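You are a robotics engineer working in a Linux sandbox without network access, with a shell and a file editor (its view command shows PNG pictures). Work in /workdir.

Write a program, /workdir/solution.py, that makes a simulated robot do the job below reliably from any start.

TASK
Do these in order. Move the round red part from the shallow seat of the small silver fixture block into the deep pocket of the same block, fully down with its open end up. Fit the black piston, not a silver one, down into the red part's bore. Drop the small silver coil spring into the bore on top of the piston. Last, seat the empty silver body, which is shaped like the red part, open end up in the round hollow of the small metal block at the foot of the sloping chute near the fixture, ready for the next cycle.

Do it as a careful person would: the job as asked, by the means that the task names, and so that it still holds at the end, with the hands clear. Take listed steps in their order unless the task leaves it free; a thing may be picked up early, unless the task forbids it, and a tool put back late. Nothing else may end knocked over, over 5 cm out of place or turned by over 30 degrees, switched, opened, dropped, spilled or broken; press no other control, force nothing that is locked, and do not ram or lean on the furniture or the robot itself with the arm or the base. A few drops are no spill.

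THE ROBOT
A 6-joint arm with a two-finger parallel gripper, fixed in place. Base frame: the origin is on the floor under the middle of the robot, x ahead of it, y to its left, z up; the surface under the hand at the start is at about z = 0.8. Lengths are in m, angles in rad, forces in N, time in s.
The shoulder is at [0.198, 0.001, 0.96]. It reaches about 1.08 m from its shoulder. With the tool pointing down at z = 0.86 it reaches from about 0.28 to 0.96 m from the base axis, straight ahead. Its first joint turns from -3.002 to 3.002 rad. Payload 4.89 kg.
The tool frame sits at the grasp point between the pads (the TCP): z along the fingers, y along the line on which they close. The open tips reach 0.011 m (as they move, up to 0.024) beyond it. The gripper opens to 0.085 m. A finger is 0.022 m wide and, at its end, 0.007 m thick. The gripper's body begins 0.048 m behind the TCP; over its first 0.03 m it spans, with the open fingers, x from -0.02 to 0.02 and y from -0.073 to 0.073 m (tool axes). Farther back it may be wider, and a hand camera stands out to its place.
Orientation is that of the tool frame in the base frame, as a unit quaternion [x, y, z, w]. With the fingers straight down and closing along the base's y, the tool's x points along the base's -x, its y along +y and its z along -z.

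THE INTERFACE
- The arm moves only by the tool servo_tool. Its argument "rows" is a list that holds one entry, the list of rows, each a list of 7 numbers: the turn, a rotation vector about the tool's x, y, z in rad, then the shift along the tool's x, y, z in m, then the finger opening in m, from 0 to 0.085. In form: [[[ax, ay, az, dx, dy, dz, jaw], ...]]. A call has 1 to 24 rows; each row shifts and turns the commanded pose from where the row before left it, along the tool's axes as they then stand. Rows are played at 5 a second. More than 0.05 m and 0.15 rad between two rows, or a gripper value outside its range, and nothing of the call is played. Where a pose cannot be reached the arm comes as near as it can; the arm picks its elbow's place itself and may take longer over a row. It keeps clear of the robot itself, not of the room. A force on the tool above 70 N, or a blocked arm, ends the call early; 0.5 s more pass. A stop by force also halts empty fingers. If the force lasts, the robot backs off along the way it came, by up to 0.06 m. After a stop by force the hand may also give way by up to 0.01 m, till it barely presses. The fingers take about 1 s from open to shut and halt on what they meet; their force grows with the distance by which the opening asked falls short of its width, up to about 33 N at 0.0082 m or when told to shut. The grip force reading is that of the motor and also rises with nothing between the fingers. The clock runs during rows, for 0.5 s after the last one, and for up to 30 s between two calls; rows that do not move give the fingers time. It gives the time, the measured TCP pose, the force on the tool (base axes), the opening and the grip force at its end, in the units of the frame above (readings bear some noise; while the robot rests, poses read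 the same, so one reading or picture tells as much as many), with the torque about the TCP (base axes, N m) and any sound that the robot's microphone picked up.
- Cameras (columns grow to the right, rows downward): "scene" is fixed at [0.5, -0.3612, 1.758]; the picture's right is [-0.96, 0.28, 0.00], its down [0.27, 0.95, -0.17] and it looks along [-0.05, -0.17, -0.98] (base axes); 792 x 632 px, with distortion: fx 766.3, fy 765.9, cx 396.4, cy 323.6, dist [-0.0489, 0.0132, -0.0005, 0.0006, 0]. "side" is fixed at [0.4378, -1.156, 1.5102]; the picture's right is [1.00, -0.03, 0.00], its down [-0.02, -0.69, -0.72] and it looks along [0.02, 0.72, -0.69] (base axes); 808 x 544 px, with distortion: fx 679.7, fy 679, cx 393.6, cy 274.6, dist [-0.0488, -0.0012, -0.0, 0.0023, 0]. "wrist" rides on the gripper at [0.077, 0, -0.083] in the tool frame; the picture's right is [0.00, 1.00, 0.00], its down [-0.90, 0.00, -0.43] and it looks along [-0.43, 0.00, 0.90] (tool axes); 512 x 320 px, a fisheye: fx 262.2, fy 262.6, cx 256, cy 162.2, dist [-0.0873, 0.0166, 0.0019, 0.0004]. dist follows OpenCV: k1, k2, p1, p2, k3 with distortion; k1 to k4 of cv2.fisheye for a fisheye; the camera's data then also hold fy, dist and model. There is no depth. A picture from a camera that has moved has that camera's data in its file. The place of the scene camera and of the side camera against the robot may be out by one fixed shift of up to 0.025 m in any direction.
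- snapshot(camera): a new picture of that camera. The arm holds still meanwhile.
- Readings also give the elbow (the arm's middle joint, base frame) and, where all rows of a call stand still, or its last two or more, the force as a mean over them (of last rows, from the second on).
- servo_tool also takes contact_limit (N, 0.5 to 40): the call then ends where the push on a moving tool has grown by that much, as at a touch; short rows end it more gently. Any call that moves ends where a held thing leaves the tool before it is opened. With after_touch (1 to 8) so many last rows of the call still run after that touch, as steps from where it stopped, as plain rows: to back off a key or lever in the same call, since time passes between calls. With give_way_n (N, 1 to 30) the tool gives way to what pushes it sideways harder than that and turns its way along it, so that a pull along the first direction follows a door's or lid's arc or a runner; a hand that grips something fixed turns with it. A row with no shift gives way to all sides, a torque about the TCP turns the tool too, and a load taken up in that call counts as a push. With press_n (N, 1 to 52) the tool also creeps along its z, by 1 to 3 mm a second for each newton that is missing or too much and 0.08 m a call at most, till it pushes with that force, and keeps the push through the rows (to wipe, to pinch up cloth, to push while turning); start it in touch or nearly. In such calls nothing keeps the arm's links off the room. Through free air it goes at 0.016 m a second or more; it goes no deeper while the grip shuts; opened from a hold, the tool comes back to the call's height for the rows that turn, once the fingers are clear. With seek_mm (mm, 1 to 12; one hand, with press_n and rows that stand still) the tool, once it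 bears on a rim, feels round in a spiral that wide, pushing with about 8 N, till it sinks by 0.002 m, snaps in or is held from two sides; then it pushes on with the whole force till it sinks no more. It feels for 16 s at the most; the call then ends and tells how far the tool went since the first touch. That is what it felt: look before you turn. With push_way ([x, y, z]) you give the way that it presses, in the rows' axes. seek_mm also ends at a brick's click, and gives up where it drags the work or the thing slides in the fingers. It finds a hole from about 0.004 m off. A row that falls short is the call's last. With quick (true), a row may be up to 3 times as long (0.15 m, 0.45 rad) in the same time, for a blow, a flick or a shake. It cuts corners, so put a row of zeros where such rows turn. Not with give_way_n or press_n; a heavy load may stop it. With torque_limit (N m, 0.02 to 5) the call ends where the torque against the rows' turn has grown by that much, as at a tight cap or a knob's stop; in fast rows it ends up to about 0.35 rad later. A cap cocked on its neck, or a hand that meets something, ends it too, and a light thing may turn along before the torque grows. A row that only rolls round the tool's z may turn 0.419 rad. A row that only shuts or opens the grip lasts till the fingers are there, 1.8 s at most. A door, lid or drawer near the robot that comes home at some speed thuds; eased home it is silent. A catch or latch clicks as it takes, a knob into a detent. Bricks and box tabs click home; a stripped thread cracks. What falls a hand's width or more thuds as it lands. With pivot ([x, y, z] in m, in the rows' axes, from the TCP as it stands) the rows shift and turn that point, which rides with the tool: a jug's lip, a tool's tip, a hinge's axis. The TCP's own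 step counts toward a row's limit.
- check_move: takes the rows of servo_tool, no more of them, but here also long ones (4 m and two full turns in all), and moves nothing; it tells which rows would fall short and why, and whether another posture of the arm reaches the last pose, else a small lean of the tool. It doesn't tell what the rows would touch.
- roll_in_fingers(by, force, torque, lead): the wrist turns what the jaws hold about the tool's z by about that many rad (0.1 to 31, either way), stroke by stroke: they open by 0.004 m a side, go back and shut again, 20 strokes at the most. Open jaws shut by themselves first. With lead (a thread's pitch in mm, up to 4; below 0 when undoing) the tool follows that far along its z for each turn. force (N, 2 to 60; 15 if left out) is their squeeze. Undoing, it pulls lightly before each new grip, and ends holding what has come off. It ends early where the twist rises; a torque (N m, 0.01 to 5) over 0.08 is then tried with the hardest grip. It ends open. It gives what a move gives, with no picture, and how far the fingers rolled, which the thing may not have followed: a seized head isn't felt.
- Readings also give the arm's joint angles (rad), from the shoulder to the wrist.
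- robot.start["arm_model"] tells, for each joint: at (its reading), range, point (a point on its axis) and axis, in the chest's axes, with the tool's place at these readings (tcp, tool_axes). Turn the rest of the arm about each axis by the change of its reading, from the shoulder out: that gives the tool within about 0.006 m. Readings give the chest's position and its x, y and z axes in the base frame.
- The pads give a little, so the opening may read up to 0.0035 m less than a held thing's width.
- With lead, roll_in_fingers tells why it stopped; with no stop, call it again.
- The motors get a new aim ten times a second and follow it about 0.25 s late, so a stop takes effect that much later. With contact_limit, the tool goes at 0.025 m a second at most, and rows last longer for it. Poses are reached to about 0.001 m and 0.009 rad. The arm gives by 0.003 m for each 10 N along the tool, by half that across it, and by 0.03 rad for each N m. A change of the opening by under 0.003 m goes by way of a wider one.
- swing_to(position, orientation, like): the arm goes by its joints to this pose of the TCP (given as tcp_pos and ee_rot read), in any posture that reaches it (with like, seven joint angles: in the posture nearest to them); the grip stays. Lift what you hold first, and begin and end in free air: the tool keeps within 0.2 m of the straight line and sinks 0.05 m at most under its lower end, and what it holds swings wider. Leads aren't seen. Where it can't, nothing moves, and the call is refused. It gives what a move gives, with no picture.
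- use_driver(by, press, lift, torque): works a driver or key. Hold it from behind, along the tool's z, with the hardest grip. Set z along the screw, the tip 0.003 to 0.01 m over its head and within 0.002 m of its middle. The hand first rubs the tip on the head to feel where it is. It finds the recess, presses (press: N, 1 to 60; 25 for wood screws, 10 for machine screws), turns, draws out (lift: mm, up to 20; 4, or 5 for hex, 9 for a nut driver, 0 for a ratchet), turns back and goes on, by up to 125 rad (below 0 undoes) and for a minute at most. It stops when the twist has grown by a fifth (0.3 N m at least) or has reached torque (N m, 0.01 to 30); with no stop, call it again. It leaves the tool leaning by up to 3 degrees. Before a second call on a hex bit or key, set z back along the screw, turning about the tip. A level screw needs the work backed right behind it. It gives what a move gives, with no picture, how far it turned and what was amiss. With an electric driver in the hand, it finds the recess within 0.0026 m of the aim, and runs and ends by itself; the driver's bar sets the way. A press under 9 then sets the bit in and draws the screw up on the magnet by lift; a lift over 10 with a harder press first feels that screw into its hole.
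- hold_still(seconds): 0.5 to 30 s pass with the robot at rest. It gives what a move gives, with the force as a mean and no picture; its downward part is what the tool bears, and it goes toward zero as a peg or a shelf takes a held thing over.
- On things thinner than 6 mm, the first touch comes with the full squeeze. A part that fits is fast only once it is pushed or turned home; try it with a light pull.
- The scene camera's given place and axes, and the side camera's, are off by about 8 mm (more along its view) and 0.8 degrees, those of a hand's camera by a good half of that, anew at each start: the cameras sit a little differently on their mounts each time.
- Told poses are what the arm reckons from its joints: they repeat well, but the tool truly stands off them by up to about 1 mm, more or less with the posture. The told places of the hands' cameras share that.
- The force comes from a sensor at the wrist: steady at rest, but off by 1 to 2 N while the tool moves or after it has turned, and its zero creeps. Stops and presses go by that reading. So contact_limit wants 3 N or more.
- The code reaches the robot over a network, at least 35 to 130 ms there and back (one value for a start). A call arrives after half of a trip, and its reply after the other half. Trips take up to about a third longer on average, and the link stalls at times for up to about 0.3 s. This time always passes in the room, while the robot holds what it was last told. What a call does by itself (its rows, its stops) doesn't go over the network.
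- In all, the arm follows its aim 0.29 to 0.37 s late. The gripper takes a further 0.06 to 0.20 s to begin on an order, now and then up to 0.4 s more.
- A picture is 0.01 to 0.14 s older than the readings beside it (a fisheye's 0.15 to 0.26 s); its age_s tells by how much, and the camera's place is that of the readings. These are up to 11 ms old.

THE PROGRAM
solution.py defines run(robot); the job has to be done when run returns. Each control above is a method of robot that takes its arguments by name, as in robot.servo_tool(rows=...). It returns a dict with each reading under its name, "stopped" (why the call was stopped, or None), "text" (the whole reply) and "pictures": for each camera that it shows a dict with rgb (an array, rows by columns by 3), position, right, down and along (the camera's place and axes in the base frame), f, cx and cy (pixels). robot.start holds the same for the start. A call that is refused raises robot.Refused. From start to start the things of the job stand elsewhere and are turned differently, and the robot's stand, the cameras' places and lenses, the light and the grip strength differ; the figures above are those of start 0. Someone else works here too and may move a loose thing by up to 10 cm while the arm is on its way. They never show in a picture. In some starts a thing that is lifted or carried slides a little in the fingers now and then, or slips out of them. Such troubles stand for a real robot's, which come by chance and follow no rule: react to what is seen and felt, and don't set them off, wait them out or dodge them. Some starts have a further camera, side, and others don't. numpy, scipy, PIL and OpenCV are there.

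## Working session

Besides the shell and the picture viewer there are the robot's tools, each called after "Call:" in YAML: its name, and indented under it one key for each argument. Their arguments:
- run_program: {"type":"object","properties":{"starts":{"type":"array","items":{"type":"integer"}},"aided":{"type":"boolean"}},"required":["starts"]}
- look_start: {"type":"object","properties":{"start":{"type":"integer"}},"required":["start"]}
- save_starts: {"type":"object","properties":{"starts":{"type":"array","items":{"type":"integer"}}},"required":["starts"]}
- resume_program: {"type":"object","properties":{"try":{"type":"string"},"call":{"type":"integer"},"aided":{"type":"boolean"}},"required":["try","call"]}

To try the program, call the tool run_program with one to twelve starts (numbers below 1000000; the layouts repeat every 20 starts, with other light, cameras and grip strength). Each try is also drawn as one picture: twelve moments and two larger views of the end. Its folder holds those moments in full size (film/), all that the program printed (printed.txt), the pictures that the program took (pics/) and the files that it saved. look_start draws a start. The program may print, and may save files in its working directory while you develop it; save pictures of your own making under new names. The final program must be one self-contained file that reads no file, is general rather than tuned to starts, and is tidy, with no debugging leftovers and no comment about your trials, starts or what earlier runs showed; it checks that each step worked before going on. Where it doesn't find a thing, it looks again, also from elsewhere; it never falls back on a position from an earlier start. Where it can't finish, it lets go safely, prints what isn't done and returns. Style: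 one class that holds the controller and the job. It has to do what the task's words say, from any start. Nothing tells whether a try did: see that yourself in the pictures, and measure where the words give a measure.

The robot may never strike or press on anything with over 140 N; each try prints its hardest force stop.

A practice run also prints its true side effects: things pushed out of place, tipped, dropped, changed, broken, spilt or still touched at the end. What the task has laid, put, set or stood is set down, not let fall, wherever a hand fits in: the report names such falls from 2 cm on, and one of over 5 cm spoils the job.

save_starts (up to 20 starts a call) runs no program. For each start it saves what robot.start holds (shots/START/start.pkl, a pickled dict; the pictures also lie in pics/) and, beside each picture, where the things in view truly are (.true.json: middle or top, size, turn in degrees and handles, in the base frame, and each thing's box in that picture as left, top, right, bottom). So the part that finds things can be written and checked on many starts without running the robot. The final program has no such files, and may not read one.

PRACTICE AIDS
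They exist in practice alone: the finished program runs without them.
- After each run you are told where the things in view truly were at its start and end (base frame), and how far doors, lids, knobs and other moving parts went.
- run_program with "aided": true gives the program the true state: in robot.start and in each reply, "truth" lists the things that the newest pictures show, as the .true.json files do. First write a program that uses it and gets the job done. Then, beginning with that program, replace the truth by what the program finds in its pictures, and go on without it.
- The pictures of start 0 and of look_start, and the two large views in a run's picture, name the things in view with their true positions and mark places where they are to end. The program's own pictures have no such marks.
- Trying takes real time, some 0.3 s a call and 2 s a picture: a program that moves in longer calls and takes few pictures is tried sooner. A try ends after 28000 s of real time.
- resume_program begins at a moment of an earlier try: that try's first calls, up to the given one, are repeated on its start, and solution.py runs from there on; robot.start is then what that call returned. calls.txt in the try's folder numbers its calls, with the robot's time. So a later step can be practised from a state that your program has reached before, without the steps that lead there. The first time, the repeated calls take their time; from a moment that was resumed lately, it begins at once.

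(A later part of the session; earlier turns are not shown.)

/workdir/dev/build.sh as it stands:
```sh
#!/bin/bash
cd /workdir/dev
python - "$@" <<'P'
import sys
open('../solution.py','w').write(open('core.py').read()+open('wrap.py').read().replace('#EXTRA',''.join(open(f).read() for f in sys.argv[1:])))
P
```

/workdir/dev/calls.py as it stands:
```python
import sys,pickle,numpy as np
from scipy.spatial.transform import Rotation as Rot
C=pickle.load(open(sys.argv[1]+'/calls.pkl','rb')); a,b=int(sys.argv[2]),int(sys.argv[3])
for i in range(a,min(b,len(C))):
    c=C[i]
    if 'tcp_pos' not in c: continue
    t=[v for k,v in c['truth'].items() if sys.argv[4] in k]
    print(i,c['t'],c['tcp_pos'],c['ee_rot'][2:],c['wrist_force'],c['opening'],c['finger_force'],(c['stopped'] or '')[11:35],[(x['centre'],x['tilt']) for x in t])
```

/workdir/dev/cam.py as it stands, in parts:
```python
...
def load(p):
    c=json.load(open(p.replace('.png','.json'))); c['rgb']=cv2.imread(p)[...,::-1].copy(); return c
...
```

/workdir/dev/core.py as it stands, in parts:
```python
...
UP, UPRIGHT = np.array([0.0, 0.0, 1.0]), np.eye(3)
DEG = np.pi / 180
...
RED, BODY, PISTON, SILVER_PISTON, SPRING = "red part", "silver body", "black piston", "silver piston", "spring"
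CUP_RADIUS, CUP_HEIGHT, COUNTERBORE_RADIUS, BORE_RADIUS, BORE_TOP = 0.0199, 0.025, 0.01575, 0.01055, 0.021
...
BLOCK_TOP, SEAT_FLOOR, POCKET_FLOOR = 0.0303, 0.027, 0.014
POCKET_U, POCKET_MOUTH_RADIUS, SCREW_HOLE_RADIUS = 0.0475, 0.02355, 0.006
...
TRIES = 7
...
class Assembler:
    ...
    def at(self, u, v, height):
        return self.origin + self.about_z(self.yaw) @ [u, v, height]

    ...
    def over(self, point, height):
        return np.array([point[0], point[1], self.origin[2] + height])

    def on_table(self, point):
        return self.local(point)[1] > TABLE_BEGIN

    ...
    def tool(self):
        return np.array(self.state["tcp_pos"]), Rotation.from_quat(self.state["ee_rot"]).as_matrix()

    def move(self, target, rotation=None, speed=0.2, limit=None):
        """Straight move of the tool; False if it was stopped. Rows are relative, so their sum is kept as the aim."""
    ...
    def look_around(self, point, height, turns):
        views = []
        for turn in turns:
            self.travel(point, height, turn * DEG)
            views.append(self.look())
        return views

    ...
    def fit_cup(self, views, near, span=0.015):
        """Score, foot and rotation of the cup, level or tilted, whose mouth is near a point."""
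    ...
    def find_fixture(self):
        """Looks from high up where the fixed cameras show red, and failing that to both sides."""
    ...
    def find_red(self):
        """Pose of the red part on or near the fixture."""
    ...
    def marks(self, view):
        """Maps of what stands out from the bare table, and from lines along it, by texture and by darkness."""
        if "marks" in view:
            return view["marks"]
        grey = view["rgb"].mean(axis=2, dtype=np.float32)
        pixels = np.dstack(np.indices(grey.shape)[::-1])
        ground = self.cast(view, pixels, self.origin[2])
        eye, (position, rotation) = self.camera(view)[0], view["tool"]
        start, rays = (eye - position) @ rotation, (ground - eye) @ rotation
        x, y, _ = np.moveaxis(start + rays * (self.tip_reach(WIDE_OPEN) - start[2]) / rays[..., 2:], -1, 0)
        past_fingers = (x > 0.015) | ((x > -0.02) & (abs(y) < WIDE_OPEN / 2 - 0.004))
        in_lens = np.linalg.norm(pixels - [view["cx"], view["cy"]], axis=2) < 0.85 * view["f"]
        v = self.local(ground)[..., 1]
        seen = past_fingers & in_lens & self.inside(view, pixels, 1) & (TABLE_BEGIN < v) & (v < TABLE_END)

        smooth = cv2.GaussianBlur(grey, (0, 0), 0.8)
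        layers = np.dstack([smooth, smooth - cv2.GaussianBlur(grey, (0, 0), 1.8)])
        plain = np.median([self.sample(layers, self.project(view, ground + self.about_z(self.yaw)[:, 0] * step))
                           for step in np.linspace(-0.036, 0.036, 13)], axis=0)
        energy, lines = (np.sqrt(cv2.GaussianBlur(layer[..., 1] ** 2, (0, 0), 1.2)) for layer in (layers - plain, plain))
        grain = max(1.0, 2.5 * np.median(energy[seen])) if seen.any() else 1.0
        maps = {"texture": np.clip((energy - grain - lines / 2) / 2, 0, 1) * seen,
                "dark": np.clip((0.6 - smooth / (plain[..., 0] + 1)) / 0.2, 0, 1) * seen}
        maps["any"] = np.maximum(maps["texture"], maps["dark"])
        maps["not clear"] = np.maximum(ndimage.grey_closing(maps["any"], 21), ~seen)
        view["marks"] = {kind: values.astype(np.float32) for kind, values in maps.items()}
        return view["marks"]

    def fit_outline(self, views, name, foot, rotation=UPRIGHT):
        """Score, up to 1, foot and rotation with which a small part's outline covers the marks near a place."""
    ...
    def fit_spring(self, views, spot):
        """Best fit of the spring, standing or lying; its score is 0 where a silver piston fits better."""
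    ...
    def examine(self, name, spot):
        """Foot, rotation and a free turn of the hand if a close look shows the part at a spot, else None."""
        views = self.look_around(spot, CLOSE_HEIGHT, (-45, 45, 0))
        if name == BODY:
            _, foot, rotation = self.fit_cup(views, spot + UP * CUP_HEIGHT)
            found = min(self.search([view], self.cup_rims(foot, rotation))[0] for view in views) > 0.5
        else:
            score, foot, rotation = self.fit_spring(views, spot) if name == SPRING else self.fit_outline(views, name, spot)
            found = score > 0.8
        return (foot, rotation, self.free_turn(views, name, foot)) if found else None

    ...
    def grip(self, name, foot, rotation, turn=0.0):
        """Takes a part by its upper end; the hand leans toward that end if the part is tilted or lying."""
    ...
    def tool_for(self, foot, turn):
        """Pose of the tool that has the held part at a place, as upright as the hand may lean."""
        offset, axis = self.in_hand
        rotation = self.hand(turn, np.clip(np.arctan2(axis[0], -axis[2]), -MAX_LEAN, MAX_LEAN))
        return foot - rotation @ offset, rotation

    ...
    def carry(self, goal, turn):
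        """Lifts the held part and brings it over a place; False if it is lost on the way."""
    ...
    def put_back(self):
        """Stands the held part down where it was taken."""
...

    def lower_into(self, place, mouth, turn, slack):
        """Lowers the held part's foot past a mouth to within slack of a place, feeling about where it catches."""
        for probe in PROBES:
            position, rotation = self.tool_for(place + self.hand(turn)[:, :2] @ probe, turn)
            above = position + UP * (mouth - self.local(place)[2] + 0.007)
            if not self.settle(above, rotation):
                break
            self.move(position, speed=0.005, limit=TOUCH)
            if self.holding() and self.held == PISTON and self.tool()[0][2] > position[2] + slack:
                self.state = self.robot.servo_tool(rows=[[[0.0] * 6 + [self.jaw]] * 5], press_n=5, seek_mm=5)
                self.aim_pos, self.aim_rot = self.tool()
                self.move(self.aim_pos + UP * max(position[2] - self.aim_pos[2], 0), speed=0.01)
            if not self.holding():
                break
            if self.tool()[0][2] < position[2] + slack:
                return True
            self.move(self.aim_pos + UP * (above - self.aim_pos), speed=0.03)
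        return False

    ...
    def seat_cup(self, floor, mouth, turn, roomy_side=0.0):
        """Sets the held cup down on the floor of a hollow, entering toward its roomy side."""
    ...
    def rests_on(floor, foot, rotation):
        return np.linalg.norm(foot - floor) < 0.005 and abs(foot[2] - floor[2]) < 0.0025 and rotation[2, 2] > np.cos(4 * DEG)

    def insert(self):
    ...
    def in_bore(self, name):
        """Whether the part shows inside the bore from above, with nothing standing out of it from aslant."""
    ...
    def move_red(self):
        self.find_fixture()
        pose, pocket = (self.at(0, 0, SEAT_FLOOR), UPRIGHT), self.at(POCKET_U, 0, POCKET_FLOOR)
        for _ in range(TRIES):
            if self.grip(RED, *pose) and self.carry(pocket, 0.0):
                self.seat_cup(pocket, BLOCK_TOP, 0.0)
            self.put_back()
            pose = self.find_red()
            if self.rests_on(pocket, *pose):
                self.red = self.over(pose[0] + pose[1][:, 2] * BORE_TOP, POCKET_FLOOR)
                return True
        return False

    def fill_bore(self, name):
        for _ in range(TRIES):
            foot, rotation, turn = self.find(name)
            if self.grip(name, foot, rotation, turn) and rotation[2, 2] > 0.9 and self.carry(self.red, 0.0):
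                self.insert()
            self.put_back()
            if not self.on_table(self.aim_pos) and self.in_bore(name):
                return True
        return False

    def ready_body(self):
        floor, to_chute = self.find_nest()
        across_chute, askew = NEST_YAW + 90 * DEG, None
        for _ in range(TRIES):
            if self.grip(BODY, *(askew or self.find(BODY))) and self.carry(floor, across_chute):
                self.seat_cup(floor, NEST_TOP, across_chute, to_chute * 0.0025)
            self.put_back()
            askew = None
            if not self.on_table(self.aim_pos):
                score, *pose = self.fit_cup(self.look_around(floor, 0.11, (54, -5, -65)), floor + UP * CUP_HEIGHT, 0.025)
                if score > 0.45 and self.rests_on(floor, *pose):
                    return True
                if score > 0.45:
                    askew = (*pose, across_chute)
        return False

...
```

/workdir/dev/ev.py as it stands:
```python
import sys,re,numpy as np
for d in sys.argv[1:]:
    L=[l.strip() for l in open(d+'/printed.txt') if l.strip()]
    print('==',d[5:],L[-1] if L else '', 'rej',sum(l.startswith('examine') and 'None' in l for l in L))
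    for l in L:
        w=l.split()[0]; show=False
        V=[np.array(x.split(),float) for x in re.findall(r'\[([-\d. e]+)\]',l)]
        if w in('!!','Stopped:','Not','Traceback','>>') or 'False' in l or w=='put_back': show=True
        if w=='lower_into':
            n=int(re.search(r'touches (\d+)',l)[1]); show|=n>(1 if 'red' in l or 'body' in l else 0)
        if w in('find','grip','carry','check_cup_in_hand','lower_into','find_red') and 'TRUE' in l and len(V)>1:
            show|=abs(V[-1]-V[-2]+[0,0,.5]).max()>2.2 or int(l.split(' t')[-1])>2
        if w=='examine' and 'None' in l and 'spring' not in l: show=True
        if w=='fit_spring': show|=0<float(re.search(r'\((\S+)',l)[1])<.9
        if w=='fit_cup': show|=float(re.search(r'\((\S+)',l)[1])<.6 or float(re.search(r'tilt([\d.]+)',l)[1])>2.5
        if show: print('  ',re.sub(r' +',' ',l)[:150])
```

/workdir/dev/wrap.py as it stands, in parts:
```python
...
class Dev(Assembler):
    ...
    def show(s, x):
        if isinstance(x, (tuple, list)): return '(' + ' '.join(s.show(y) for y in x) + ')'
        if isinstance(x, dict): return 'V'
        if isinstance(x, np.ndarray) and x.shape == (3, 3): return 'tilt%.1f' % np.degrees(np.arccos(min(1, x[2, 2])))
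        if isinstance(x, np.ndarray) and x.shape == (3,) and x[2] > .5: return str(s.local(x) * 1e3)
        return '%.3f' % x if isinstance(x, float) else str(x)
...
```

```bash
cd /workdir && cat runs/011_start101/printed.txt | cut -c1-220 | head -80
```

```text
 calibrate  #23 v7 -> True [ 570.8 -718.   800.4] 44.97 [ 3.7 -1.9  0.2  1.9 -8.5  3.7] 
 grip red part #30 v7 -> True foot [-0.2 -0.  27. ] open 0.0400 TRUE [-1.2  1.3 27.1] t0
 carry red part #32 v7 -> True foot [47.6 -0.5 38.2] open 0.0400 TRUE [46.8 -0.1 38.1] t0
  fit_cup red part #33 v8 -> (0.765 [48.1 -1.6 37.7] tilt1.8)  TRUE [46.8 -0.1 38.1] t0
 check_cup_in_hand red part #33 v8 -> None foot [47.6 -0.5 38.2] open 0.0400 TRUE [46.8 -0.1 38.1] t0
 lower_into red part #39 v8 -> True touches 1 foot [47.1 -0.2 13.9] TRUE [46.1  0.6 14.1] t0
  fit_cup  #51 v12 -> (0.911 [47.3  0.4 14. ] tilt0.3)  
 find_red  #51 v12 -> ([47.3  0.4 14. ] tilt0.3)  TRUE [46.1  0.6 13.1] t0
move_red  #51 v12 -> True  TRUE [46.1  0.6 13.1] t0
  examine black piston #62 v16 -> ([ 19.8 288.9   0. ] tilt0.0 0.000)  TRUE [ 19.1 289.1  -0.9] t0
 find black piston #62 v16 -> ([ 19.8 288.9   0. ] tilt0.0 0.000)  TRUE [ 19.1 289.1  -0.9] t0
 grip black piston #69 v16 -> True foot [ 19.8 288.9  -0. ] open 0.0076 TRUE [ 19.1 289.1   0.1] t0
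 carry black piston #73 v16 -> True foot [46.7 -0.5 57. ] open 0.0076 TRUE [46.1  0.6 56.1] t0
 lower_into black piston #80 v16 -> True touches 1 foot [47.  -1.5 24.8] TRUE [46.1 -0.8 24.1] t1
 in_bore black piston #86 v18 -> False  TRUE [45.4 19.7 31.1] t0
Stopped: the black piston was not found
Not done: black piston into the bore; spring onto the piston; silver body into the block at the chute
END t 219.0 cpu 10 calls 152 views 48
```

```bash
cd /workdir && python dev/calls.py runs/011_start101 72 88 piston; python dev/calls.py runs/011_start101 72 88 red | cut -c1-250; python - <<'P'
import pickle
C=pickle.load(open('/workdir/runs/011_start101/calls.pkl','rb'))
for i in range(76,83):
    print(i,C[i]['name'],{k:(v if k!='rows' else (len(v[0]),v[0][0])) for k,v in C[i]['args'].items()}); print('   ',C[i]['text'].split('\n')[0][:500])
P
```

```text
72 104.3 [0.4414, -0.5213, 0.8933] [-0.001, 0.0] [-0.3, -0.2, -0.1] 0.0076 40.9  [([0.441, -0.522, 0.868], 0), ([0.47, -0.329, 0.809], 0)]
73 107.2 [0.604, -0.6851, 0.8923] [-0.001, 0.0] [-0.8, -0.4, -0.3] 0.0076 40.5  [([0.603, -0.685, 0.866], 0), ([0.47, -0.329, 0.809], 0)]
74 108.4 [0.6044, -0.6843, 0.8771] [-0.001, 0.0] [-0.2, 0.7, 0.8] 0.0076 40.7  [([0.604, -0.685, 0.851], 0), ([0.47, -0.329, 0.809], 0)]
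75 109.5 [0.6044, -0.6843, 0.877] [-0.001, 0.0] [-0.7, 0.2, 0.3] 0.0076 40.5  [([0.604, -0.685, 0.851], 0), ([0.47, -0.329, 0.809], 0)]
76 110.5 [0.6036, -0.6839, 0.8768] [-0.001, 0.0] [-0.6, 0.6, 0.8] 0.0076 41.1  [([0.603, -0.684, 0.851], 0), ([0.47, -0.329, 0.809], 0)]
77 111.6 [0.6037, -0.684, 0.8771] [0.003, 0.001] [0.5, 0.7, 0.0] 0.0076 40.6  [([0.603, -0.684, 0.851], 0), ([0.47, -0.329, 0.809], 0)]
78 114.2 [0.6034, -0.6835, 0.8703] [0.003, 0.001] [-0.9, -0.5, -0.1] 0.0076 41.1 row 10: the force on the [([0.603, -0.684, 0.844], 0), ([0.47, -0.329, 0.809], 0)]
79 132.5 [0.6052, -0.686, 0.8598] [0.002, -0.006] [-6.2, 8.2, 6.4] 0.0076 41.0  [([0.604, -0.686, 0.834], 1), ([0.47, -0.329, 0.809], 0)]
80 133.9 [0.6055, -0.6862, 0.8601] [0.003, -0.011] [-4.3, 6.9, -0.7] 0.0076 40.9  [([0.604, -0.686, 0.834], 1), ([0.47, -0.329, 0.809], 0)]
81 136.0 [0.6051, -0.6859, 0.8599] [0.003, -0.012] [-1.7, 0.7, -0.5] 0.0205 0.0  [([0.604, -0.686, 0.826], 2), ([0.47, -0.329, 0.809], 0)]
82 137.5 [0.6073, -0.6889, 0.8875] [0.0, -0.004] [-1.1, -1.1, -0.4] 0.02 0.0  [([0.606, -0.689, 0.854], 2), ([0.47, -0.329, 0.809], 0)]
83 140.7 [0.6505, -0.6397, 0.9003] [-0.004, 0.0] [0.7, 0.6, 0.8] 0.0851 0.1  [([0.589, -0.672, 0.841], 0), ([0.47, -0.329, 0.809], 0)]
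85 144.2 [0.6047, -0.6857, 0.9003] [-0.003, 0.0] [-1.0, 0.0, -0.5] 0.0851 0.1  [([0.589, -0.672, 0.841], 0), ([0.47, -0.329, 0.809], 0)]
87 145.6 [0.6045, -0.685, 0.9507] [-0.001, 0.004] [-1.0, -0.5, 0.4] 0.0851 0.0  [([0.589, -0.672, 0.841], 0), ([0.47, -0.329, 0.809], 0)]
72 104.3 [0.4414, -0.5213, 0.8933] [-0.001, 0.0] [-0.3, -0.2, -0.1] 0.0076 40.9  [([0.603, -0.685, 0.826], 0)]
73 107.2 [0.604, -0.6851, 0.8923] [-0.001, 0.0] [-0.8, -0.4, -0.3] 0.0076 40.5  [([0.603, -0.685, 0.826], 0)]
74 108.4 [0.6044, -0.6843, 0.8771] [-0.001, 0.0] [-0.2, 0.7, 0.8] 0.0076 40.7  [([0.603, -0.685, 0.826], 0)]
75 109.5 [0.6044, -0.6843, 0.877] [-0.001, 0.0] [-0.7, 0.2, 0.3] 0.0076 40.5  [([0.603, -0.685, 0.826], 0)]
76 110.5 [0.6036, -0.6839, 0.8768] [-0.001, 0.0] [-0.6, 0.6, 0.8] 0.0076 41.1  [([0.603, -0.685, 0.826], 0)]
77 111.6 [0.6037, -0.684, 0.8771] [0.003, 0.001] [0.5, 0.7, 0.0] 0.0076 40.6  [([0.603, -0.685, 0.826], 0)]
78 114.2 [0.6034, -0.6835, 0.8703] [0.003, 0.001] [-0.9, -0.5, -0.1] 0.0076 41.1 row 10: the force on the [([0.603, -0.684, 0.826], 0)]
79 132.5 [0.6052, -0.686, 0.8598] [0.002, -0.006] [-6.2, 8.2, 6.4] 0.0076 41.0  [([0.604, -0.686, 0.827], 1)]
80 133.9 [0.6055, -0.6862, 0.8601] [0.003, -0.011] [-4.3, 6.9, -0.7] 0.0076 40.9  [([0.604, -0.686, 0.827], 1)]
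81 136.0 [0.6051, -0.6859, 0.8599] [0.003, -0.012] [-1.7, 0.7, -0.5] 0.0205 0.0  [([0.604, -0.686, 0.827], 2)]
82 137.5 [0.6073, -0.6889, 0.8875] [0.0, -0.004] [-1.1, -1.1, -0.4] 0.02 0.0  [([0.606, -0.689, 0.855], 2)]
83 140.7 [0.6505, -0.6397, 0.9003] [-0.004, 0.0] [0.7, 0.6, 0.8] 0.0851 0.1  [([0.59, -0.672, 0.843], 0)]
85 144.2 [0.6047, -0.6857, 0.9003] [-0.003, 0.0] [-1.0, 0.0, -0.5] 0.0851 0.1  [([0.59, -0.672, 0.843], 0)]
87 145.6 [0.6045, -0.685, 0.9507] [-0.001, 0.004] [-1.0, -0.5, 0.4] 0.0851 0.0  [([0.59, -0.672, 0.843], 0)]
76 servo_tool {'rows': (2, [-0.0, 0.0, 0.0, 0.0002, -0.0001, -0.0001, 0.0])}
    t: 110.5
77 servo_tool {'rows': (2, [-0.001, 0.0, 0.0, -0.0001, -0.0, -0.0002, 0.0])}
    t: 111.6
78 servo_tool {'rows': (14, [0.0, 0.0, 0.0, -0.0, -0.0, 0.001, 0.0]), 'contact_limit': 3.5}
    t: 114.2
79 servo_tool {'rows': (5, [0.0, 0.0, 0.0, 0.0, 0.0, 0.0, 0.0]), 'press_n': 5, 'seek_mm': 5}
    t: 132.5
80 servo_tool {'rows': (4, [0.0, 0.0, 0.0, 0.0, -0.0, -0.0015, 0.0])}
    t: 133.9
81 servo_tool {'rows': (3, [0.0, 0.0, 0.0, 0.0, 0.0, 0.0, 0.019])}
    t: 136.0
82 servo_tool {'rows': (4, [0.0, 0.0, 0.0, 0.0, 0.0, -0.0083, 0.019])}
    t: 137.5
```

```bash
cd /workdir && python - <<'P'
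import pickle,glob
C=pickle.load(open('/workdir/runs/011_start101/calls.pkl','rb'))
for i in (78,79,80):
    print(i,C[i]['text'][:900]); print('----')
for f in sorted(glob.glob('runs/*/calls.pkl')):
    C=pickle.load(open(f,'rb'))
    for i,c in enumerate(C):
        if c['args'].get('seek_mm'):
            print(f[5:20],i,round(c['t']-C[i-1]['t'],1),C[i-1]['tcp_pos'],c['tcp_pos'],C[i+1].get('tcp_pos'),c['wrist_force'],(c['stopped'] or '')[:150])
P
```

```text
78 t: 114.2
tcp_pos: [0.6034, -0.6835, 0.8703]
ee_rot: [0.383, 0.924, 0.003, 0.001]
wrist_force: [-0.9, -0.5, -0.1]
wrist_torque: [0.06, -0.15, 0.01]
opening: 0.0076
finger_force: 41.1
joint angles: [-1.054, 1.077, 0.0, 0.618, 1.693, 1.564, -0.269]
elbow: [0.2511, -0.3219, 1.1609]
joints allow a turn about the tool's z of: [3.316, -2.793]
chest position: [0.0001, 0.0, 0.9602]
chest axes: [[1.0, 0.0, 0.0], [0.0, 1.0, 0.0], [0.0, 0.0, 1.0]]
stopped in row 10: the force on the tool changed by as much as was asked; the commanded pose now lies on the row's line, as far along as the tool got
----
79 t: 132.5
tcp_pos: [0.6052, -0.686, 0.8598]
ee_rot: [0.367, 0.93, 0.002, -0.006]
wrist_force: [-6.2, 8.2, 6.4]
mean force: [-1.34, -0.61, 4.55]
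wrist_torque: [0.29, -0.02, -0.01]
opening: 0.0076
finger_force: 41.0
joint angles: [-1.052, 1.108, 0.0, 0.583, 1.679, 1.574, -0.298]
elbow: [0.2549, -0.3272, 1.1501]
joints allow a turn about the tool's z of: [3.316, -2.618]
the tool went since the first touch: [0.0013, -0.0017, 0.0002]
chest position: [-0.0001, 0.0003, 0.9602]
chest axes: [[1.0, 0.0, 0.0003], [0.0, 1.0, -0.0003], [-0.0003, 0.0003, 1.0]]
----
80 t: 133.9
tcp_pos: [0.6055, -0.6862, 0.8601]
ee_rot: [0.367, 0.93, 0.003, -0.011]
wrist_force: [-4.3, 6.9, -0.7]
wrist_torque: [0.28, 0.04, 0.01]
opening: 0.0076
finger_force: 40.9
joint angles: [-1.049, 1.117, 0.0, 0.562, 1.658, 1.58, -0.298]
elbow: [0.2561, -0.328, 1.146]
joints allow a turn about the tool's z of: [3.316, -2.618]
chest position: [-0.0, 0.0001, 0.9602]
chest axes: [[1.0, 0.0, 0.0001], [0.0, 1.0, -0.0002], [-0.0001, 0.0002, 1.0]]
----Traceback (most recent call last):
  File "<stdin>", line 8, in <module>
KeyError: 'args'
```

```bash
cd /workdir && python - <<'P'
import pickle,glob
for f in sorted(glob.glob('runs/*/calls.pkl')):
    C=pickle.load(open(f,'rb'))
    for i,c in enumerate(C):
        if c.get('args',{}).get('seek_mm'):
            print(f[5:17],i,round(c['t']-C[i-1]['t'],1),C[i-1]['tcp_pos'],C[i-1]['wrist_force'],c['tcp_pos'],C[i+1].get('tcp_pos'),c['wrist_force'],(c['stopped'] or '')[:150])
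P
grep -h "lower_into black" runs/*/printed.txt | awk '{print $7,$8,$9}' | sort | uniq -c;  grep -h "lower_into spring" runs/*/printed.txt | awk '{print $6,$7,$8}' | sort | uniq -c
```

```text
009_start1/c 74 5.7 [0.6023, -0.6844, 0.8702] [-0.2, 0.3, 0.8] [0.6038, -0.6854, 0.8595] None [0.0, 0.3, 0.8] stopped in row 5: it sank and bears again, or is held from two sides; the commanded pose is now the measured one
009_start1/c 81 4.9 [0.6027, -0.6865, 0.8702] [-0.2, -0.3, 1.0] [0.6043, -0.686, 0.8594] None [0.2, -0.3, 0.7] stopped in row 5: it sank and bears again, or is held from two sides; the commanded pose is now the measured one
009_start1/c 87 4.1 [0.606, -0.6861, 0.8703] [0.1, -0.1, 0.9] [0.6052, -0.6854, 0.8594] None [0.1, 0.0, 1.7] stopped in row 5: it sank and bears again, or is held from two sides; the commanded pose is now the measured one
009_start1/c 93 7.9 [0.601, -0.6834, 0.8702] [0.1, -0.1, 0.2] [0.6038, -0.6855, 0.8594] None [0.2, 0.1, 0.5] stopped in row 5: it sank and bears again, or is held from two sides; the commanded pose is now the measured one
009_start1/c 99 7.1 [0.6052, -0.6884, 0.8701] [0.3, 0.0, 0.6] [0.6051, -0.6853, 0.8595] None [0.2, 0.1, 0.7] stopped in row 5: it sank and bears again, or is held from two sides; the commanded pose is now the measured one
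009_start7/c 78 7.7 [0.5673, -0.6487, 0.8704] [0.2, 0.2, 0.5] [0.5704, -0.6481, 0.8693] None [0.4, -0.1, 0.3] stopped in row 5: it sank and bears again, or is held from two sides; the commanded pose is now the measured one
009_start7/c 87 7.9 [0.567, -0.6513, 0.8711] [0.0, 0.2, 0.5] [0.5692, -0.6487, 0.8593] None [0.2, -0.1, -0.1] stopped in row 5: it sank and bears again, or is held from two sides; the commanded pose is now the measured one
009_start7/c 94 6.1 [0.57, -0.6503, 0.87] [0.3, -0.1, 1.0] [0.5679, -0.6484, 0.8595] None [0.2, -0.5, 0.1] stopped in row 5: it sank and bears again, or is held from two sides; the commanded pose is now the measured one
009_start7/c 100 10.8 [0.5662, -0.6473, 0.8699] [0.5, 0.1, 0.8] [0.5667, -0.65, 0.8594] None [0.0, 0.3, 1.0] stopped in row 5: it sank and bears again, or is held from two sides; the commanded pose is now the measured one
009_start7/c 107 10.0 [0.5701, -0.6528, 0.8695] [0.1, 0.0, 0.8] [0.5693, -0.6495, 0.8592] None [-0.1, -0.1, 0.8] stopped in row 5: it sank and bears again, or is held from two sides; the commanded pose is now the measured one
010_start12/ 107 3.9 [0.5692, -0.6492, 0.8698] [-0.2, -0.2, 0.7] [0.5692, -0.6499, 0.8586] [0.5692, -0.6497, 0.8639] [0.3, 0.2, 0.7] stopped in row 5: it sank and bears again, or is held from two sides; the commanded pose is now the measured one
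011_start101 79 18.3 [0.6034, -0.6835, 0.8703] [-0.9, -0.5, -0.1] [0.6052, -0.686, 0.8598] [0.6055, -0.6862, 0.8601] [-6.2, 8.2, 6.4] 
011_start108 70 4.7 [0.5316, -0.685, 0.8701] [0.2, 0.1, 1.0] [0.5315, -0.6846, 0.8591] [0.5316, -0.6844, 0.8638] [0.1, 0.2, 1.2] stopped in row 5: it sank and bears again, or is held from two sides; the commanded pose is now the measured one
011_start110 78 4.3 [0.5695, -0.649, 0.8721] [0.1, 0.3, 0.5] [0.5693, -0.6482, 0.8601] [0.5693, -0.6481, 0.8654] [-0.5, -0.2, 0.6] stopped in row 5: it sank and bears again, or is held from two sides; the commanded pose is now the measured one
011_start113 72 4.4 [0.6386, -0.6503, 0.8713] [0.0, -0.5, 1.8] [0.638, -0.649, 0.8596] [0.6382, -0.649, 0.8642] [0.6, -0.6, 0.8] stopped in row 5: it sank and bears again, or is held from two sides; the commanded pose is now the measured one
     20 True touches 0
      5 True touches 1
      1 True touches 10
      1 True touches 17
      1 True touches 6
     27 True touches 0
```

```bash
cd /workdir && cp dev/core.py dev/core_v2.py && python - <<'P'
s=open('dev/core.py').read()
def rep(a,b):
    global s
    assert s.count(a)==1,(s.count(a),a)
    s=s.replace(a,b)
rep('''    def lower_into(self, place, mouth, turn, slack):
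''','''    def seek(self, position):
        """Lets the robot feel the held part into its hole, then eases the tool back up to a position's height."""
        self.state = self.robot.servo_tool(rows=[[[0.0] * 6 + [self.jaw]] * 5], press_n=5, seek_mm=5)
        if self.state["stopped"]:
            position = np.r_[self.tool()[0][:2], position[2]]
        for _ in range(6):
            self.aim_pos, self.aim_rot = self.tool()
            if self.aim_pos[2] > position[2] - 0.001:
                return
            self.move(position, speed=0.01)

    def lower_into(self, place, mouth, turn, slack):
''')
rep('''                self.state = self.robot.servo_tool(rows=[[[0.0] * 6 + [self.jaw]] * 5], press_n=5, seek_mm=5)
                self.aim_pos, self.aim_rot = self.tool()
                self.move(self.aim_pos + UP * max(position[2] - self.aim_pos[2], 0), speed=0.01)
''','''                self.seek(position)
''')
rep('''            if self.tool()[0][2] < position[2] + slack:
                return True''','''            if abs(self.tool()[0][2] - position[2]) < slack:
                return True''')
rep('''        return np.linalg.norm(foot - floor) < 0.005 and abs(foot[2] - floor[2]) < 0.0025 and rotation[2, 2] > np.cos(4 * DEG)
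''','''        level = rotation[2, 2] > np.cos(6 * DEG)
        return level and np.linalg.norm(foot - floor) < 0.005 and abs(foot[2] - floor[2]) < 0.0025
''')
rep('''        self.find_fixture()
        pose, pocket = (self.at(0, 0, SEAT_FLOOR), UPRIGHT), self.at(POCKET_U, 0, POCKET_FLOOR)
        for _ in range(TRIES):
            if self.grip(RED, *pose) and self.carry(pocket, 0.0):
                self.seat_cup(pocket, BLOCK_TOP, 0.0)
            self.put_back()
            pose = self.find_red()
            if self.rests_on(pocket, *pose):
                self.red = self.over(pose[0] + pose[1][:, 2] * BORE_TOP, POCKET_FLOOR)
                return True
        return False
''','''        self.find_fixture()
        return self.seat_red((self.at(0, 0, SEAT_FLOOR), UPRIGHT))

    def seat_red(self, pose):
        """Sees to it that the red part, now at a pose, rests on the floor of the pocket."""
        pocket = self.at(POCKET_U, 0, POCKET_FLOOR)
        for _ in range(TRIES):
            if self.rests_on(pocket, *pose):
                break
            if self.grip(RED, *pose) and self.carry(pocket, 0.0):
                self.seat_cup(pocket, BLOCK_TOP, 0.0)
            self.put_back()
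            pose = self.find_red()
        self.red = self.over(pose[0] + pose[1][:, 2] * BORE_TOP, POCKET_FLOOR)
        return self.rests_on(pocket, *pose)
''')
rep('''            if not self.on_table(self.aim_pos) and self.in_bore(name):''','''            if not self.on_table(self.aim_pos) and self.seat_red(self.find_red()) and self.in_bore(name):''')
rep('''        energy, lines = (np.sqrt(cv2.GaussianBlur(layer[..., 1] ** 2, (0, 0), 1.2)) for layer in (layers - plain, plain))
''','''        energy, lines = (np.sqrt(cv2.GaussianBlur(each[..., 1] ** 2, (0, 0), 1.2)) for each in (layers - plain, plain))
''')
rep('''            score, foot, rotation = self.fit_spring(views, spot) if name == SPRING else self.fit_outline(views, name, spot)
''','''            score, foot, rotation = (self.fit_spring(views, spot) if name == SPRING
                                     else self.fit_outline(views, name, spot))
''')
rep('''                score, *pose = self.fit_cup(self.look_around(floor, 0.11, (54, -5, -65)), floor + UP * CUP_HEIGHT, 0.025)
''','''                views = self.look_around(floor, 0.11, (54, -5, -65))
                score, *pose = self.fit_cup(views, floor + UP * CUP_HEIGHT, 0.025)
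''')
open('dev/core.py','w').write(s)
P
awk 'length>120' dev/core.py
cat > dev/x3.py <<'P'
def lower_into(self, place, mouth, turn, slack):
    if self.held != PISTON: return Assembler.lower_into(self, place, mouth, turn, slack)
    ok = Assembler.lower_into(self, place, mouth, turn, slack)
    position, rotation = self.tool_for(place, turn)
    t=self.state['t']; n=len(self.robot.calls)
    self.seek(position)
    for c in self.robot.calls[n:]: print('>>', c['t'], self.show(np.array(c['tcp_pos'])), c['wrist_force'], c['stopped'], c['truth']['red disc part']['centre'])
    print('>> goal', self.show(position))
    return abs(self.tool()[0][2] - position[2]) < slack
Dev.lower_into = lower_into
P
dev/build.sh x3.py
```

```text
(no output)
```

Call:
run_program:
  starts: [101,111,112]
  aided: true

```text
start 101: the program ran to its end; ended at 295 s after 190 calls; force stops 0; side effects: none; picture: runs/012_start101/film.png
truly, at the start (base frame, m): red disc part middle [0.57, -0.718, 0.839], turned -135.0 degrees; deep fixture pocket top [0.604, -0.685, 0.814], turned -135.0 degrees; wide plastic piston middle [0.38, -0.5, 0.809], turned 25.0 degrees; bore of the red disc part top [0.57, -0.718, 0.829], turned -135.0 degrees; coil spring middle [0.341, -0.619, 0.806], turned -32.0 degrees; wide-bore cylinder body middle [0.213, -0.503, 0.812], turned -35.0 degrees; pick-up nest top [0.703, -0.609, 0.83], turned 9.0 degrees
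truly, at the end (base frame, m): red disc part middle [0.604, -0.685, 0.826], turned -133.0 degrees; deep fixture pocket top [0.604, -0.685, 0.814], turned -135.0 degrees; wide plastic piston middle [0.604, -0.685, 0.825], turned 29.0 degrees; bore of the red disc part top [0.604, -0.685, 0.816], turned -133.0 degrees; coil spring middle [0.605, -0.685, 0.825], turned -34.0 degrees; wide-bore cylinder body middle [0.702, -0.609, 0.842], turned 19.0 degrees; pick-up nest top [0.703, -0.609, 0.83], turned 9.0 degrees; narrow aluminium piston middle [0.47, -0.329, 0.809], turned -135.0 degrees; upper coils middle [0.605, -0.685, 0.833], slid to 0.0 (shut 0.0, open 0.008); clamp knob middle [0.842, -0.566, 0.818], turned to 0.0 degrees (shut 0.0, open 180.0)
truly, parts that move: upper coils slides from 0 (shut) to 8 (open) mm: 0 at the start, 0 to 0.1 on the way, 0 at the end; spring feeder slide slides from 0 (shut) to 66 (open) mm: 0 at the start, 0 to 0 on the way, 0 at the end; clamp knob turns from 0 (shut) to 180 (open) degrees: 0 at the start, 0 to 0 on the way, 0 at the end; slotted stop bar slides from 0 (shut) to 40 (open) mm: 0 at the start, 0 to 0 on the way, 0 at the end; height probe slides from 0 (shut) to 64 (open) mm: 0 at the start, 0 to 0 on the way, 0 at the end

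start 111: the program ran to its end; ended at 338 s after 210 calls; force stops 0; side effects: none; picture: runs/012_start111/film.png
truly, at the start (base frame, m): red disc part middle [0.57, -0.718, 0.839], turned -135.0 degrees; deep fixture pocket top [0.604, -0.685, 0.814], turned -135.0 degrees; wide plastic piston middle [0.44, -0.542, 0.809], turned 166.0 degrees; bore of the red disc part top [0.57, -0.718, 0.829], turned -135.0 degrees; coil spring middle [0.242, -0.573, 0.806], turned 110.0 degrees; wide-bore cylinder body middle [0.142, -0.754, 0.812], turned 8.0 degrees; pick-up nest top [0.703, -0.609, 0.83], turned 9.0 degrees; upper coils middle [0.242, -0.573, 0.814], slid to 0.0 (shut 0.0, open 0.008)
truly, at the end (base frame, m): red disc part middle [0.603, -0.684, 0.826], turned -138.0 degrees; deep fixture pocket top [0.604, -0.685, 0.814], turned -135.0 degrees; wide plastic piston middle [0.603, -0.685, 0.825], turned 171.0 degrees; bore of the red disc part top [0.603, -0.684, 0.816], turned -138.0 degrees; wide-bore cylinder body middle [0.704, -0.609, 0.842], turned 56.0 degrees; pick-up nest top [0.703, -0.609, 0.83], turned 9.0 degrees; narrow aluminium piston middle [0.443, -0.436, 0.809], turned -135.0 degrees; upper coils middle [0.603, -0.685, 0.833], slid to 0.0 (shut 0.0, open 0.008); clamp knob middle [0.842, -0.566, 0.818], turned to 0.0 degrees (shut 0.0, open 180.0)
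truly, parts that move: upper coils slides from 0 (shut) to 8 (open) mm: 0 at the start, 0 to 0.1 on the way, 0 at the end; spring feeder slide slides from 0 (shut) to 66 (open) mm: 0 at the start, 0 to 0 on the way, 0 at the end; clamp knob turns from 0 (shut) to 180 (open) degrees: 0 at the start, 0 to 0 on the way, 0 at the end; slotted stop bar slides from 0 (shut) to 40 (open) mm: 0 at the start, 0 to 0 on the way, 0 at the end; height probe slides from 0 (shut) to 64 (open) mm: 0 at the start, 0 to 0 on the way, 0 at the end; cap pusher slides from 0 (shut) to 83 (open) mm: 0 at the start, 0 to 0 on the way, 0 at the end

start 112: the program ran to its end; ended at 336 s after 199 calls; force stops 0; side effects: none; picture: runs/012_start112/film.png
truly, at the start (base frame, m): red disc part middle [0.534, -0.683, 0.839], turned -135.0 degrees; deep fixture pocket top [0.568, -0.649, 0.814], turned -135.0 degrees; wide plastic piston middle [0.597, -0.269, 0.809], turned 67.0 degrees; bore of the red disc part top [0.534, -0.683, 0.829], turned -135.0 degrees; coil spring middle [0.456, -0.453, 0.806], turned 104.0 degrees; wide-bore cylinder body middle [0.218, -0.607, 0.812], turned -64.0 degrees; pick-up nest top [0.667, -0.574, 0.83], turned 9.0 degrees; upper coils middle [0.456, -0.453, 0.814], slid to 0.0 (shut 0.0, open 0.008); narrow aluminium piston middle [0.504, -0.305, 0.809], turned -135.0 degrees
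truly, at the end (base frame, m): red disc part middle [0.569, -0.65, 0.826], turned -131.0 degrees; deep fixture pocket top [0.568, -0.649, 0.814], turned -135.0 degrees; wide plastic piston middle [0.569, -0.65, 0.825], turned 64.0 degrees; bore of the red disc part top [0.569, -0.65, 0.816], turned -131.0 degrees; coil spring middle [0.567, -0.65, 0.825], turned 100.0 degrees; wide-bore cylinder body middle [0.669, -0.575, 0.842], turned -10.0 degrees; pick-up nest top [0.667, -0.574, 0.83], turned 9.0 degrees; narrow aluminium piston middle [0.504, -0.305, 0.809], turned -135.0 degrees; upper coils middle [0.567, -0.65, 0.833], slid to 0.0 (shut 0.0, open 0.008); clamp knob middle [0.806, -0.53, 0.818], turned to 0.0 degrees (shut 0.0, open 180.0)
truly, parts that move: upper coils slides from 0 (shut) to 8 (open) mm: 0 at the start, 0 to 0.1 on the way, 0 at the end; spring feeder slide slides from 0 (shut) to 66 (open) mm: 0 at the start, 0 to 0 on the way, 0 at the end; clamp knob turns from 0 (shut) to 180 (open) degrees: 0 at the start, 0 to 0 on the way, 0 at the end; slotted stop bar slides from 0 (shut) to 40 (open) mm: 0 at the start, 0 to 0 on the way, 0 at the end; cap pusher slides from 0 (shut) to 83 (open) mm: 0 at the start, 0 to 0 on the way, 0 at the end; height probe slides from 0 (shut) to 64 (open) mm: 0 at the start, 0 to 0 on the way, 0 at the end; press ram slides from 0 (shut) to 40 (open) mm: 0 at the start, 0 to 0 on the way, 0 at the end; press lever turns from 0 (shut) to 100 (open) degrees: -0 at the start, -0 to -0 on the way, -0 at the end
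```

```bash
cd /workdir && python dev/ev.py runs/012*; grep -h -B1 "find_red" runs/012*/printed.txt | cut -c1-120
```

```text
== 012_start101 END t 294.7 cpu 16 calls 191 views 44 rej 0
   !! call 76 stopped in row 5: it sank and bears again, or is held from two sides; the commanded pose i [48.4 -1.1 59.3]
   >> 117.8 [48.4 -1.1 59.3] [-1.0, 1.3, 0.1] stopped in row 5: it sank and bears again, or is held from two sides; the commanded pose is now the measure
   >> 119.2 [48. -1.1 64.4] [-1.6, -0.1, -0.9] None [0.604, -0.685, 0.826]
   >> goal [47.6 1.1 64.5]
   fit_cup silver body #170 v41 -> (0.692 [172.7 -19.5 54.7] tilt3.8) TRUE [169.9 -17.5 55.2] t2
   check_cup_in_hand silver body #170 v41 -> None foot [173.1 -18.9 54.7] open 0.0396 TRUE [169.9 -17.5 55.2] t2
== 012_start111 END t 337.6 cpu 19 calls 211 views 50 rej 0
   !! call 76 stopped in row 5: it sank and bears again, or is held from two sides; the commanded pose i [47.2 0.8 59.2]
   >> 121.6 [47.2 0.8 59.2] [0.5, -0.9, 0.3] stopped in row 5: it sank and bears again, or is held from two sides; the commanded pose is now the measured
   >> 123.1 [47.2 0.7 64.3] [0.2, 0.2, 0.0] None [0.603, -0.684, 0.827]
   >> goal [47.5 -0.4 64.1]
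   !! call 171 stopped in row 9: the held thing left the tool; the commanded pose is now the measured one [-175.3 263.4 70.6]
   carry silver body #172 v42 -> False foot [-177.1 263.9 34.6] open 0.0292 TRUE [-273.3 271.6 0.3] t0
== 012_start112 END t 335.9 cpu 17 calls 200 views 50 rej 1
   examine black piston #66 v18 -> None TRUE [390.6 194.1 -0.3] t0
   !! call 87 stopped in row 5: it sank and bears again, or is held from two sides; the commanded pose i [47.5 1.3 59.5]
   >> 157.9 [49.7 -0.7 59.7] [-11.4, 0.8, 5.5] None [0.569, -0.649, 0.827]
   >> 159.4 [49.3 -1. 60.5] [-5.9, 0.8, -2.0] None [0.569, -0.649, 0.827]
   >> 160.9 [48. -1.2 64.8] [-0.5, 0.1, -1.2] None [0.569, -0.65, 0.827]
   >> goal [47. -0.1 64.1]
   lower_into black piston #91 v22 -> True touches 1 foot [48.2 -1.3 29.7] TRUE [47.8 -1. 29.7] t0
  fit_cup  #48 v12 -> (0.913 [47.6  0.4 13.6] tilt0.5)  
 find_red  #48 v12 -> ([47.6  0.4 13.6] tilt0.5)  TRUE [46.9  1.3 13.2] t0
--
  fit_cup  #89 v20 -> (0.912 [47.7 -0.2 14.3] tilt1.0)  
 find_red  #89 v20 -> ([47.7 -0.2 14.3] tilt1.0)  TRUE [46.9 -0.1 13.2] t0
--
  fit_cup  #135 v30 -> (0.886 [47.7 -0.6 14.1] tilt0.8)  
 find_red  #135 v30 -> ([47.7 -0.6 14.1] tilt0.8)  TRUE [46.9 -0.1 13.2] t0
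--
  fit_cup  #51 v12 -> (0.914 [47.5  0.4 13.5] tilt0.3)  
 find_red  #51 v12 -> ([47.5  0.4 13.5] tilt0.3)  TRUE [46.7  0.5 14.3] t0
--
  fit_cup  #89 v20 -> (0.920 [47.3  0.8 13.4] tilt0.5)  
 find_red  #89 v20 -> ([47.3  0.8 13.4] tilt0.5)  TRUE [46.7  0.5 14.3] t0
--
  fit_cup  #135 v30 -> (0.903 [47.4  0.8 13.6] tilt0.7)  
 find_red  #135 v30 -> ([47.4  0.8 13.6] tilt0.7)  TRUE [46.7  0.5 14.3] t0
--
  fit_cup  #51 v12 -> (0.914 [46.9  0.2 14. ] tilt0.5)  
 find_red  #51 v12 -> ([46.9  0.2 14. ] tilt0.5)  TRUE [47.1 -0.3 13.7] t0
--
  fit_cup  #103 v26 -> (0.912 [47.7 -0.8 13.8] tilt0.6)  
 find_red  #103 v26 -> ([47.7 -0.8 13.8] tilt0.6)  TRUE [47.8 -1.  13.7] t0
--
  fit_cup  #146 v36 -> (0.895 [47.5 -0.7 13.8] tilt0.4)  
 find_red  #146 v36 -> ([47.5 -0.7 13.8] tilt0.4)  TRUE [47.8 -1.  13.7] t0
```

View /workdir/runs/012_start111/film.png

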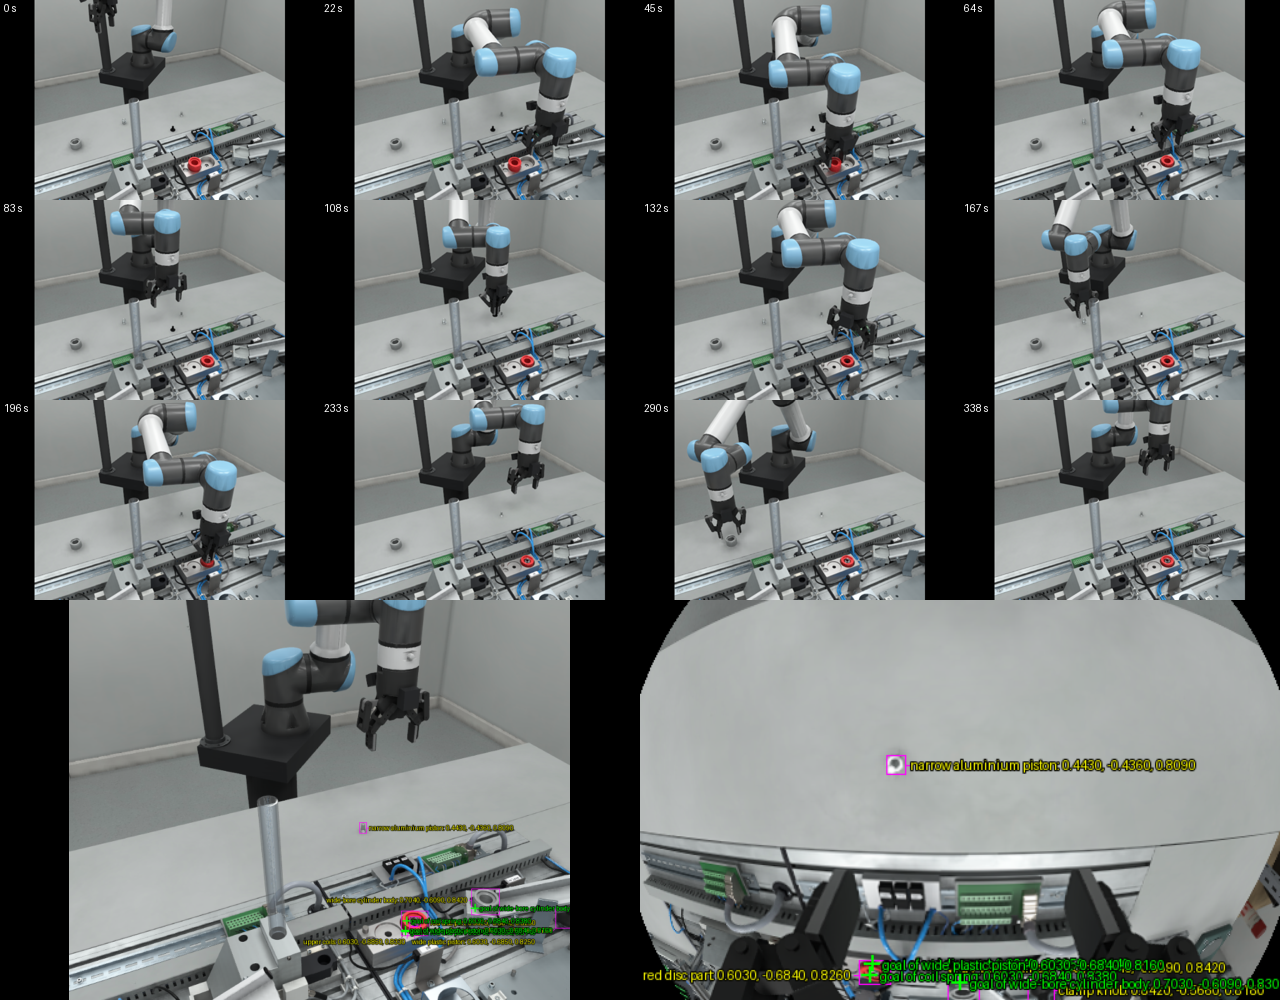

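```bash
cd /workdir && grep -H "left the tool" runs/*/printed.txt | sed 's/the held thing left the tool; the commanded pose is now the measured one//; s/printed.txt//' | cut -c1-140; cat dev/off.py
```

```text
runs/003_start0/:go [ 0.5147 -0.3494  0.93  ] err mm [-38.1 -47.1   0. ] rot mrad [   2.     0.2 -109.1] F [2.6, -3.3, 0.6] [0.4, 0.41, 0.0]
runs/004_start1/:  !! call 75 stopped in row 7:  [0.4274, -0.5227, 0.8718] []
runs/004_start1/:  !! call 93 stopped in row 1:  [0.4343, -0.516, 0.8709] []
runs/004_start2/:  !! call 59 stopped in row 7:  [0.5099, -0.591, 0.8939] []
runs/004_start2/:  !! call 77 stopped in row 3:  [0.4088, -0.49, 0.8794] []
runs/004_start2/:  !! call 138 stopped in row 18:  [0.4203, -0.4324, 0.8695] []
runs/005_start11/:  !! call 73 stopped in row 4:  [0.2424, -0.5725, 0.8719] []
runs/005_start12/:  !! call 79 stopped in row 7:  [0.3984, -0.4794, 0.8704] []
runs/005_start14/:  !! call 57 stopped in row 10:  [0.3416, -0.5897, 0.8711] []
runs/010_start2/:!! call 138 stopped in row 14: the held thing left the tool; the commanded pose is now the measured on [168.1 397.3  81. ]
runs/010_start3/:!! call 194 stopped in row 1:  [172.7 228.7  72.5]
runs/012_start111/:!! call 171 stopped in row 9:  [-175.3  263.4   70.6]
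import pickle,types,glob,sys,importlib
import numpy as np, cv2
from cam import start
import core
NAMES = dict(red='red disc part', piston='wide plastic piston', spring='coil spring', body='wide-bore cylinder body', other='narrow aluminium piston')
_s=start(0)
def agent(v=None):
    a=core.Assembler(types.SimpleNamespace(start=_s))
    if v is not None: a.mount=v['mount'].copy(); a.origin=v['origin']; a.yaw=v['yaw']
    return a
def logs(pat):
    for d in sorted(glob.glob('/workdir/runs/'+pat),key=lambda d:(d.split('/')[-1][:3],int(d.split('start')[-1].split('_')[0]))):
        try: yield d.split('/')[-1],pickle.load(open(d+'/log.pkl','rb'))
        except FileNotFoundError: pass
def sheet(ims,nc,name='/workdir/dev/a.png'):
    ims=list(ims)
    while len(ims)%nc: ims.append(ims[0]*0)
    cv2.imwrite(name,np.vstack([np.hstack(ims[i:i+nc]) for i in range(0,len(ims),nc)]))
def crop(v,px,half,sc):
    M=np.array([[sc,0,(half-px[0])*sc],[0,sc,(half-px[1])*sc]],float)
    return cv2.warpAffine(v['rgb'][...,::-1].copy(),M,(int(2*half*sc),int(2*half*sc)),flags=cv2.INTER_CUBIC)
```

```bash
cd /workdir && dev/build.sh && tail -5 solution.py
```

```text
    try: d.run()
    finally:
        print('END t', d.state['t'], 'cpu', round(time.process_time() - t0), 'calls', len(spy.calls), 'views', len(d.log))
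        pickle.dump(d.log, open('log.pkl', 'wb')); pickle.dump(spy.calls, open('calls.pkl', 'wb'))
        print('\n' * 3000)
```

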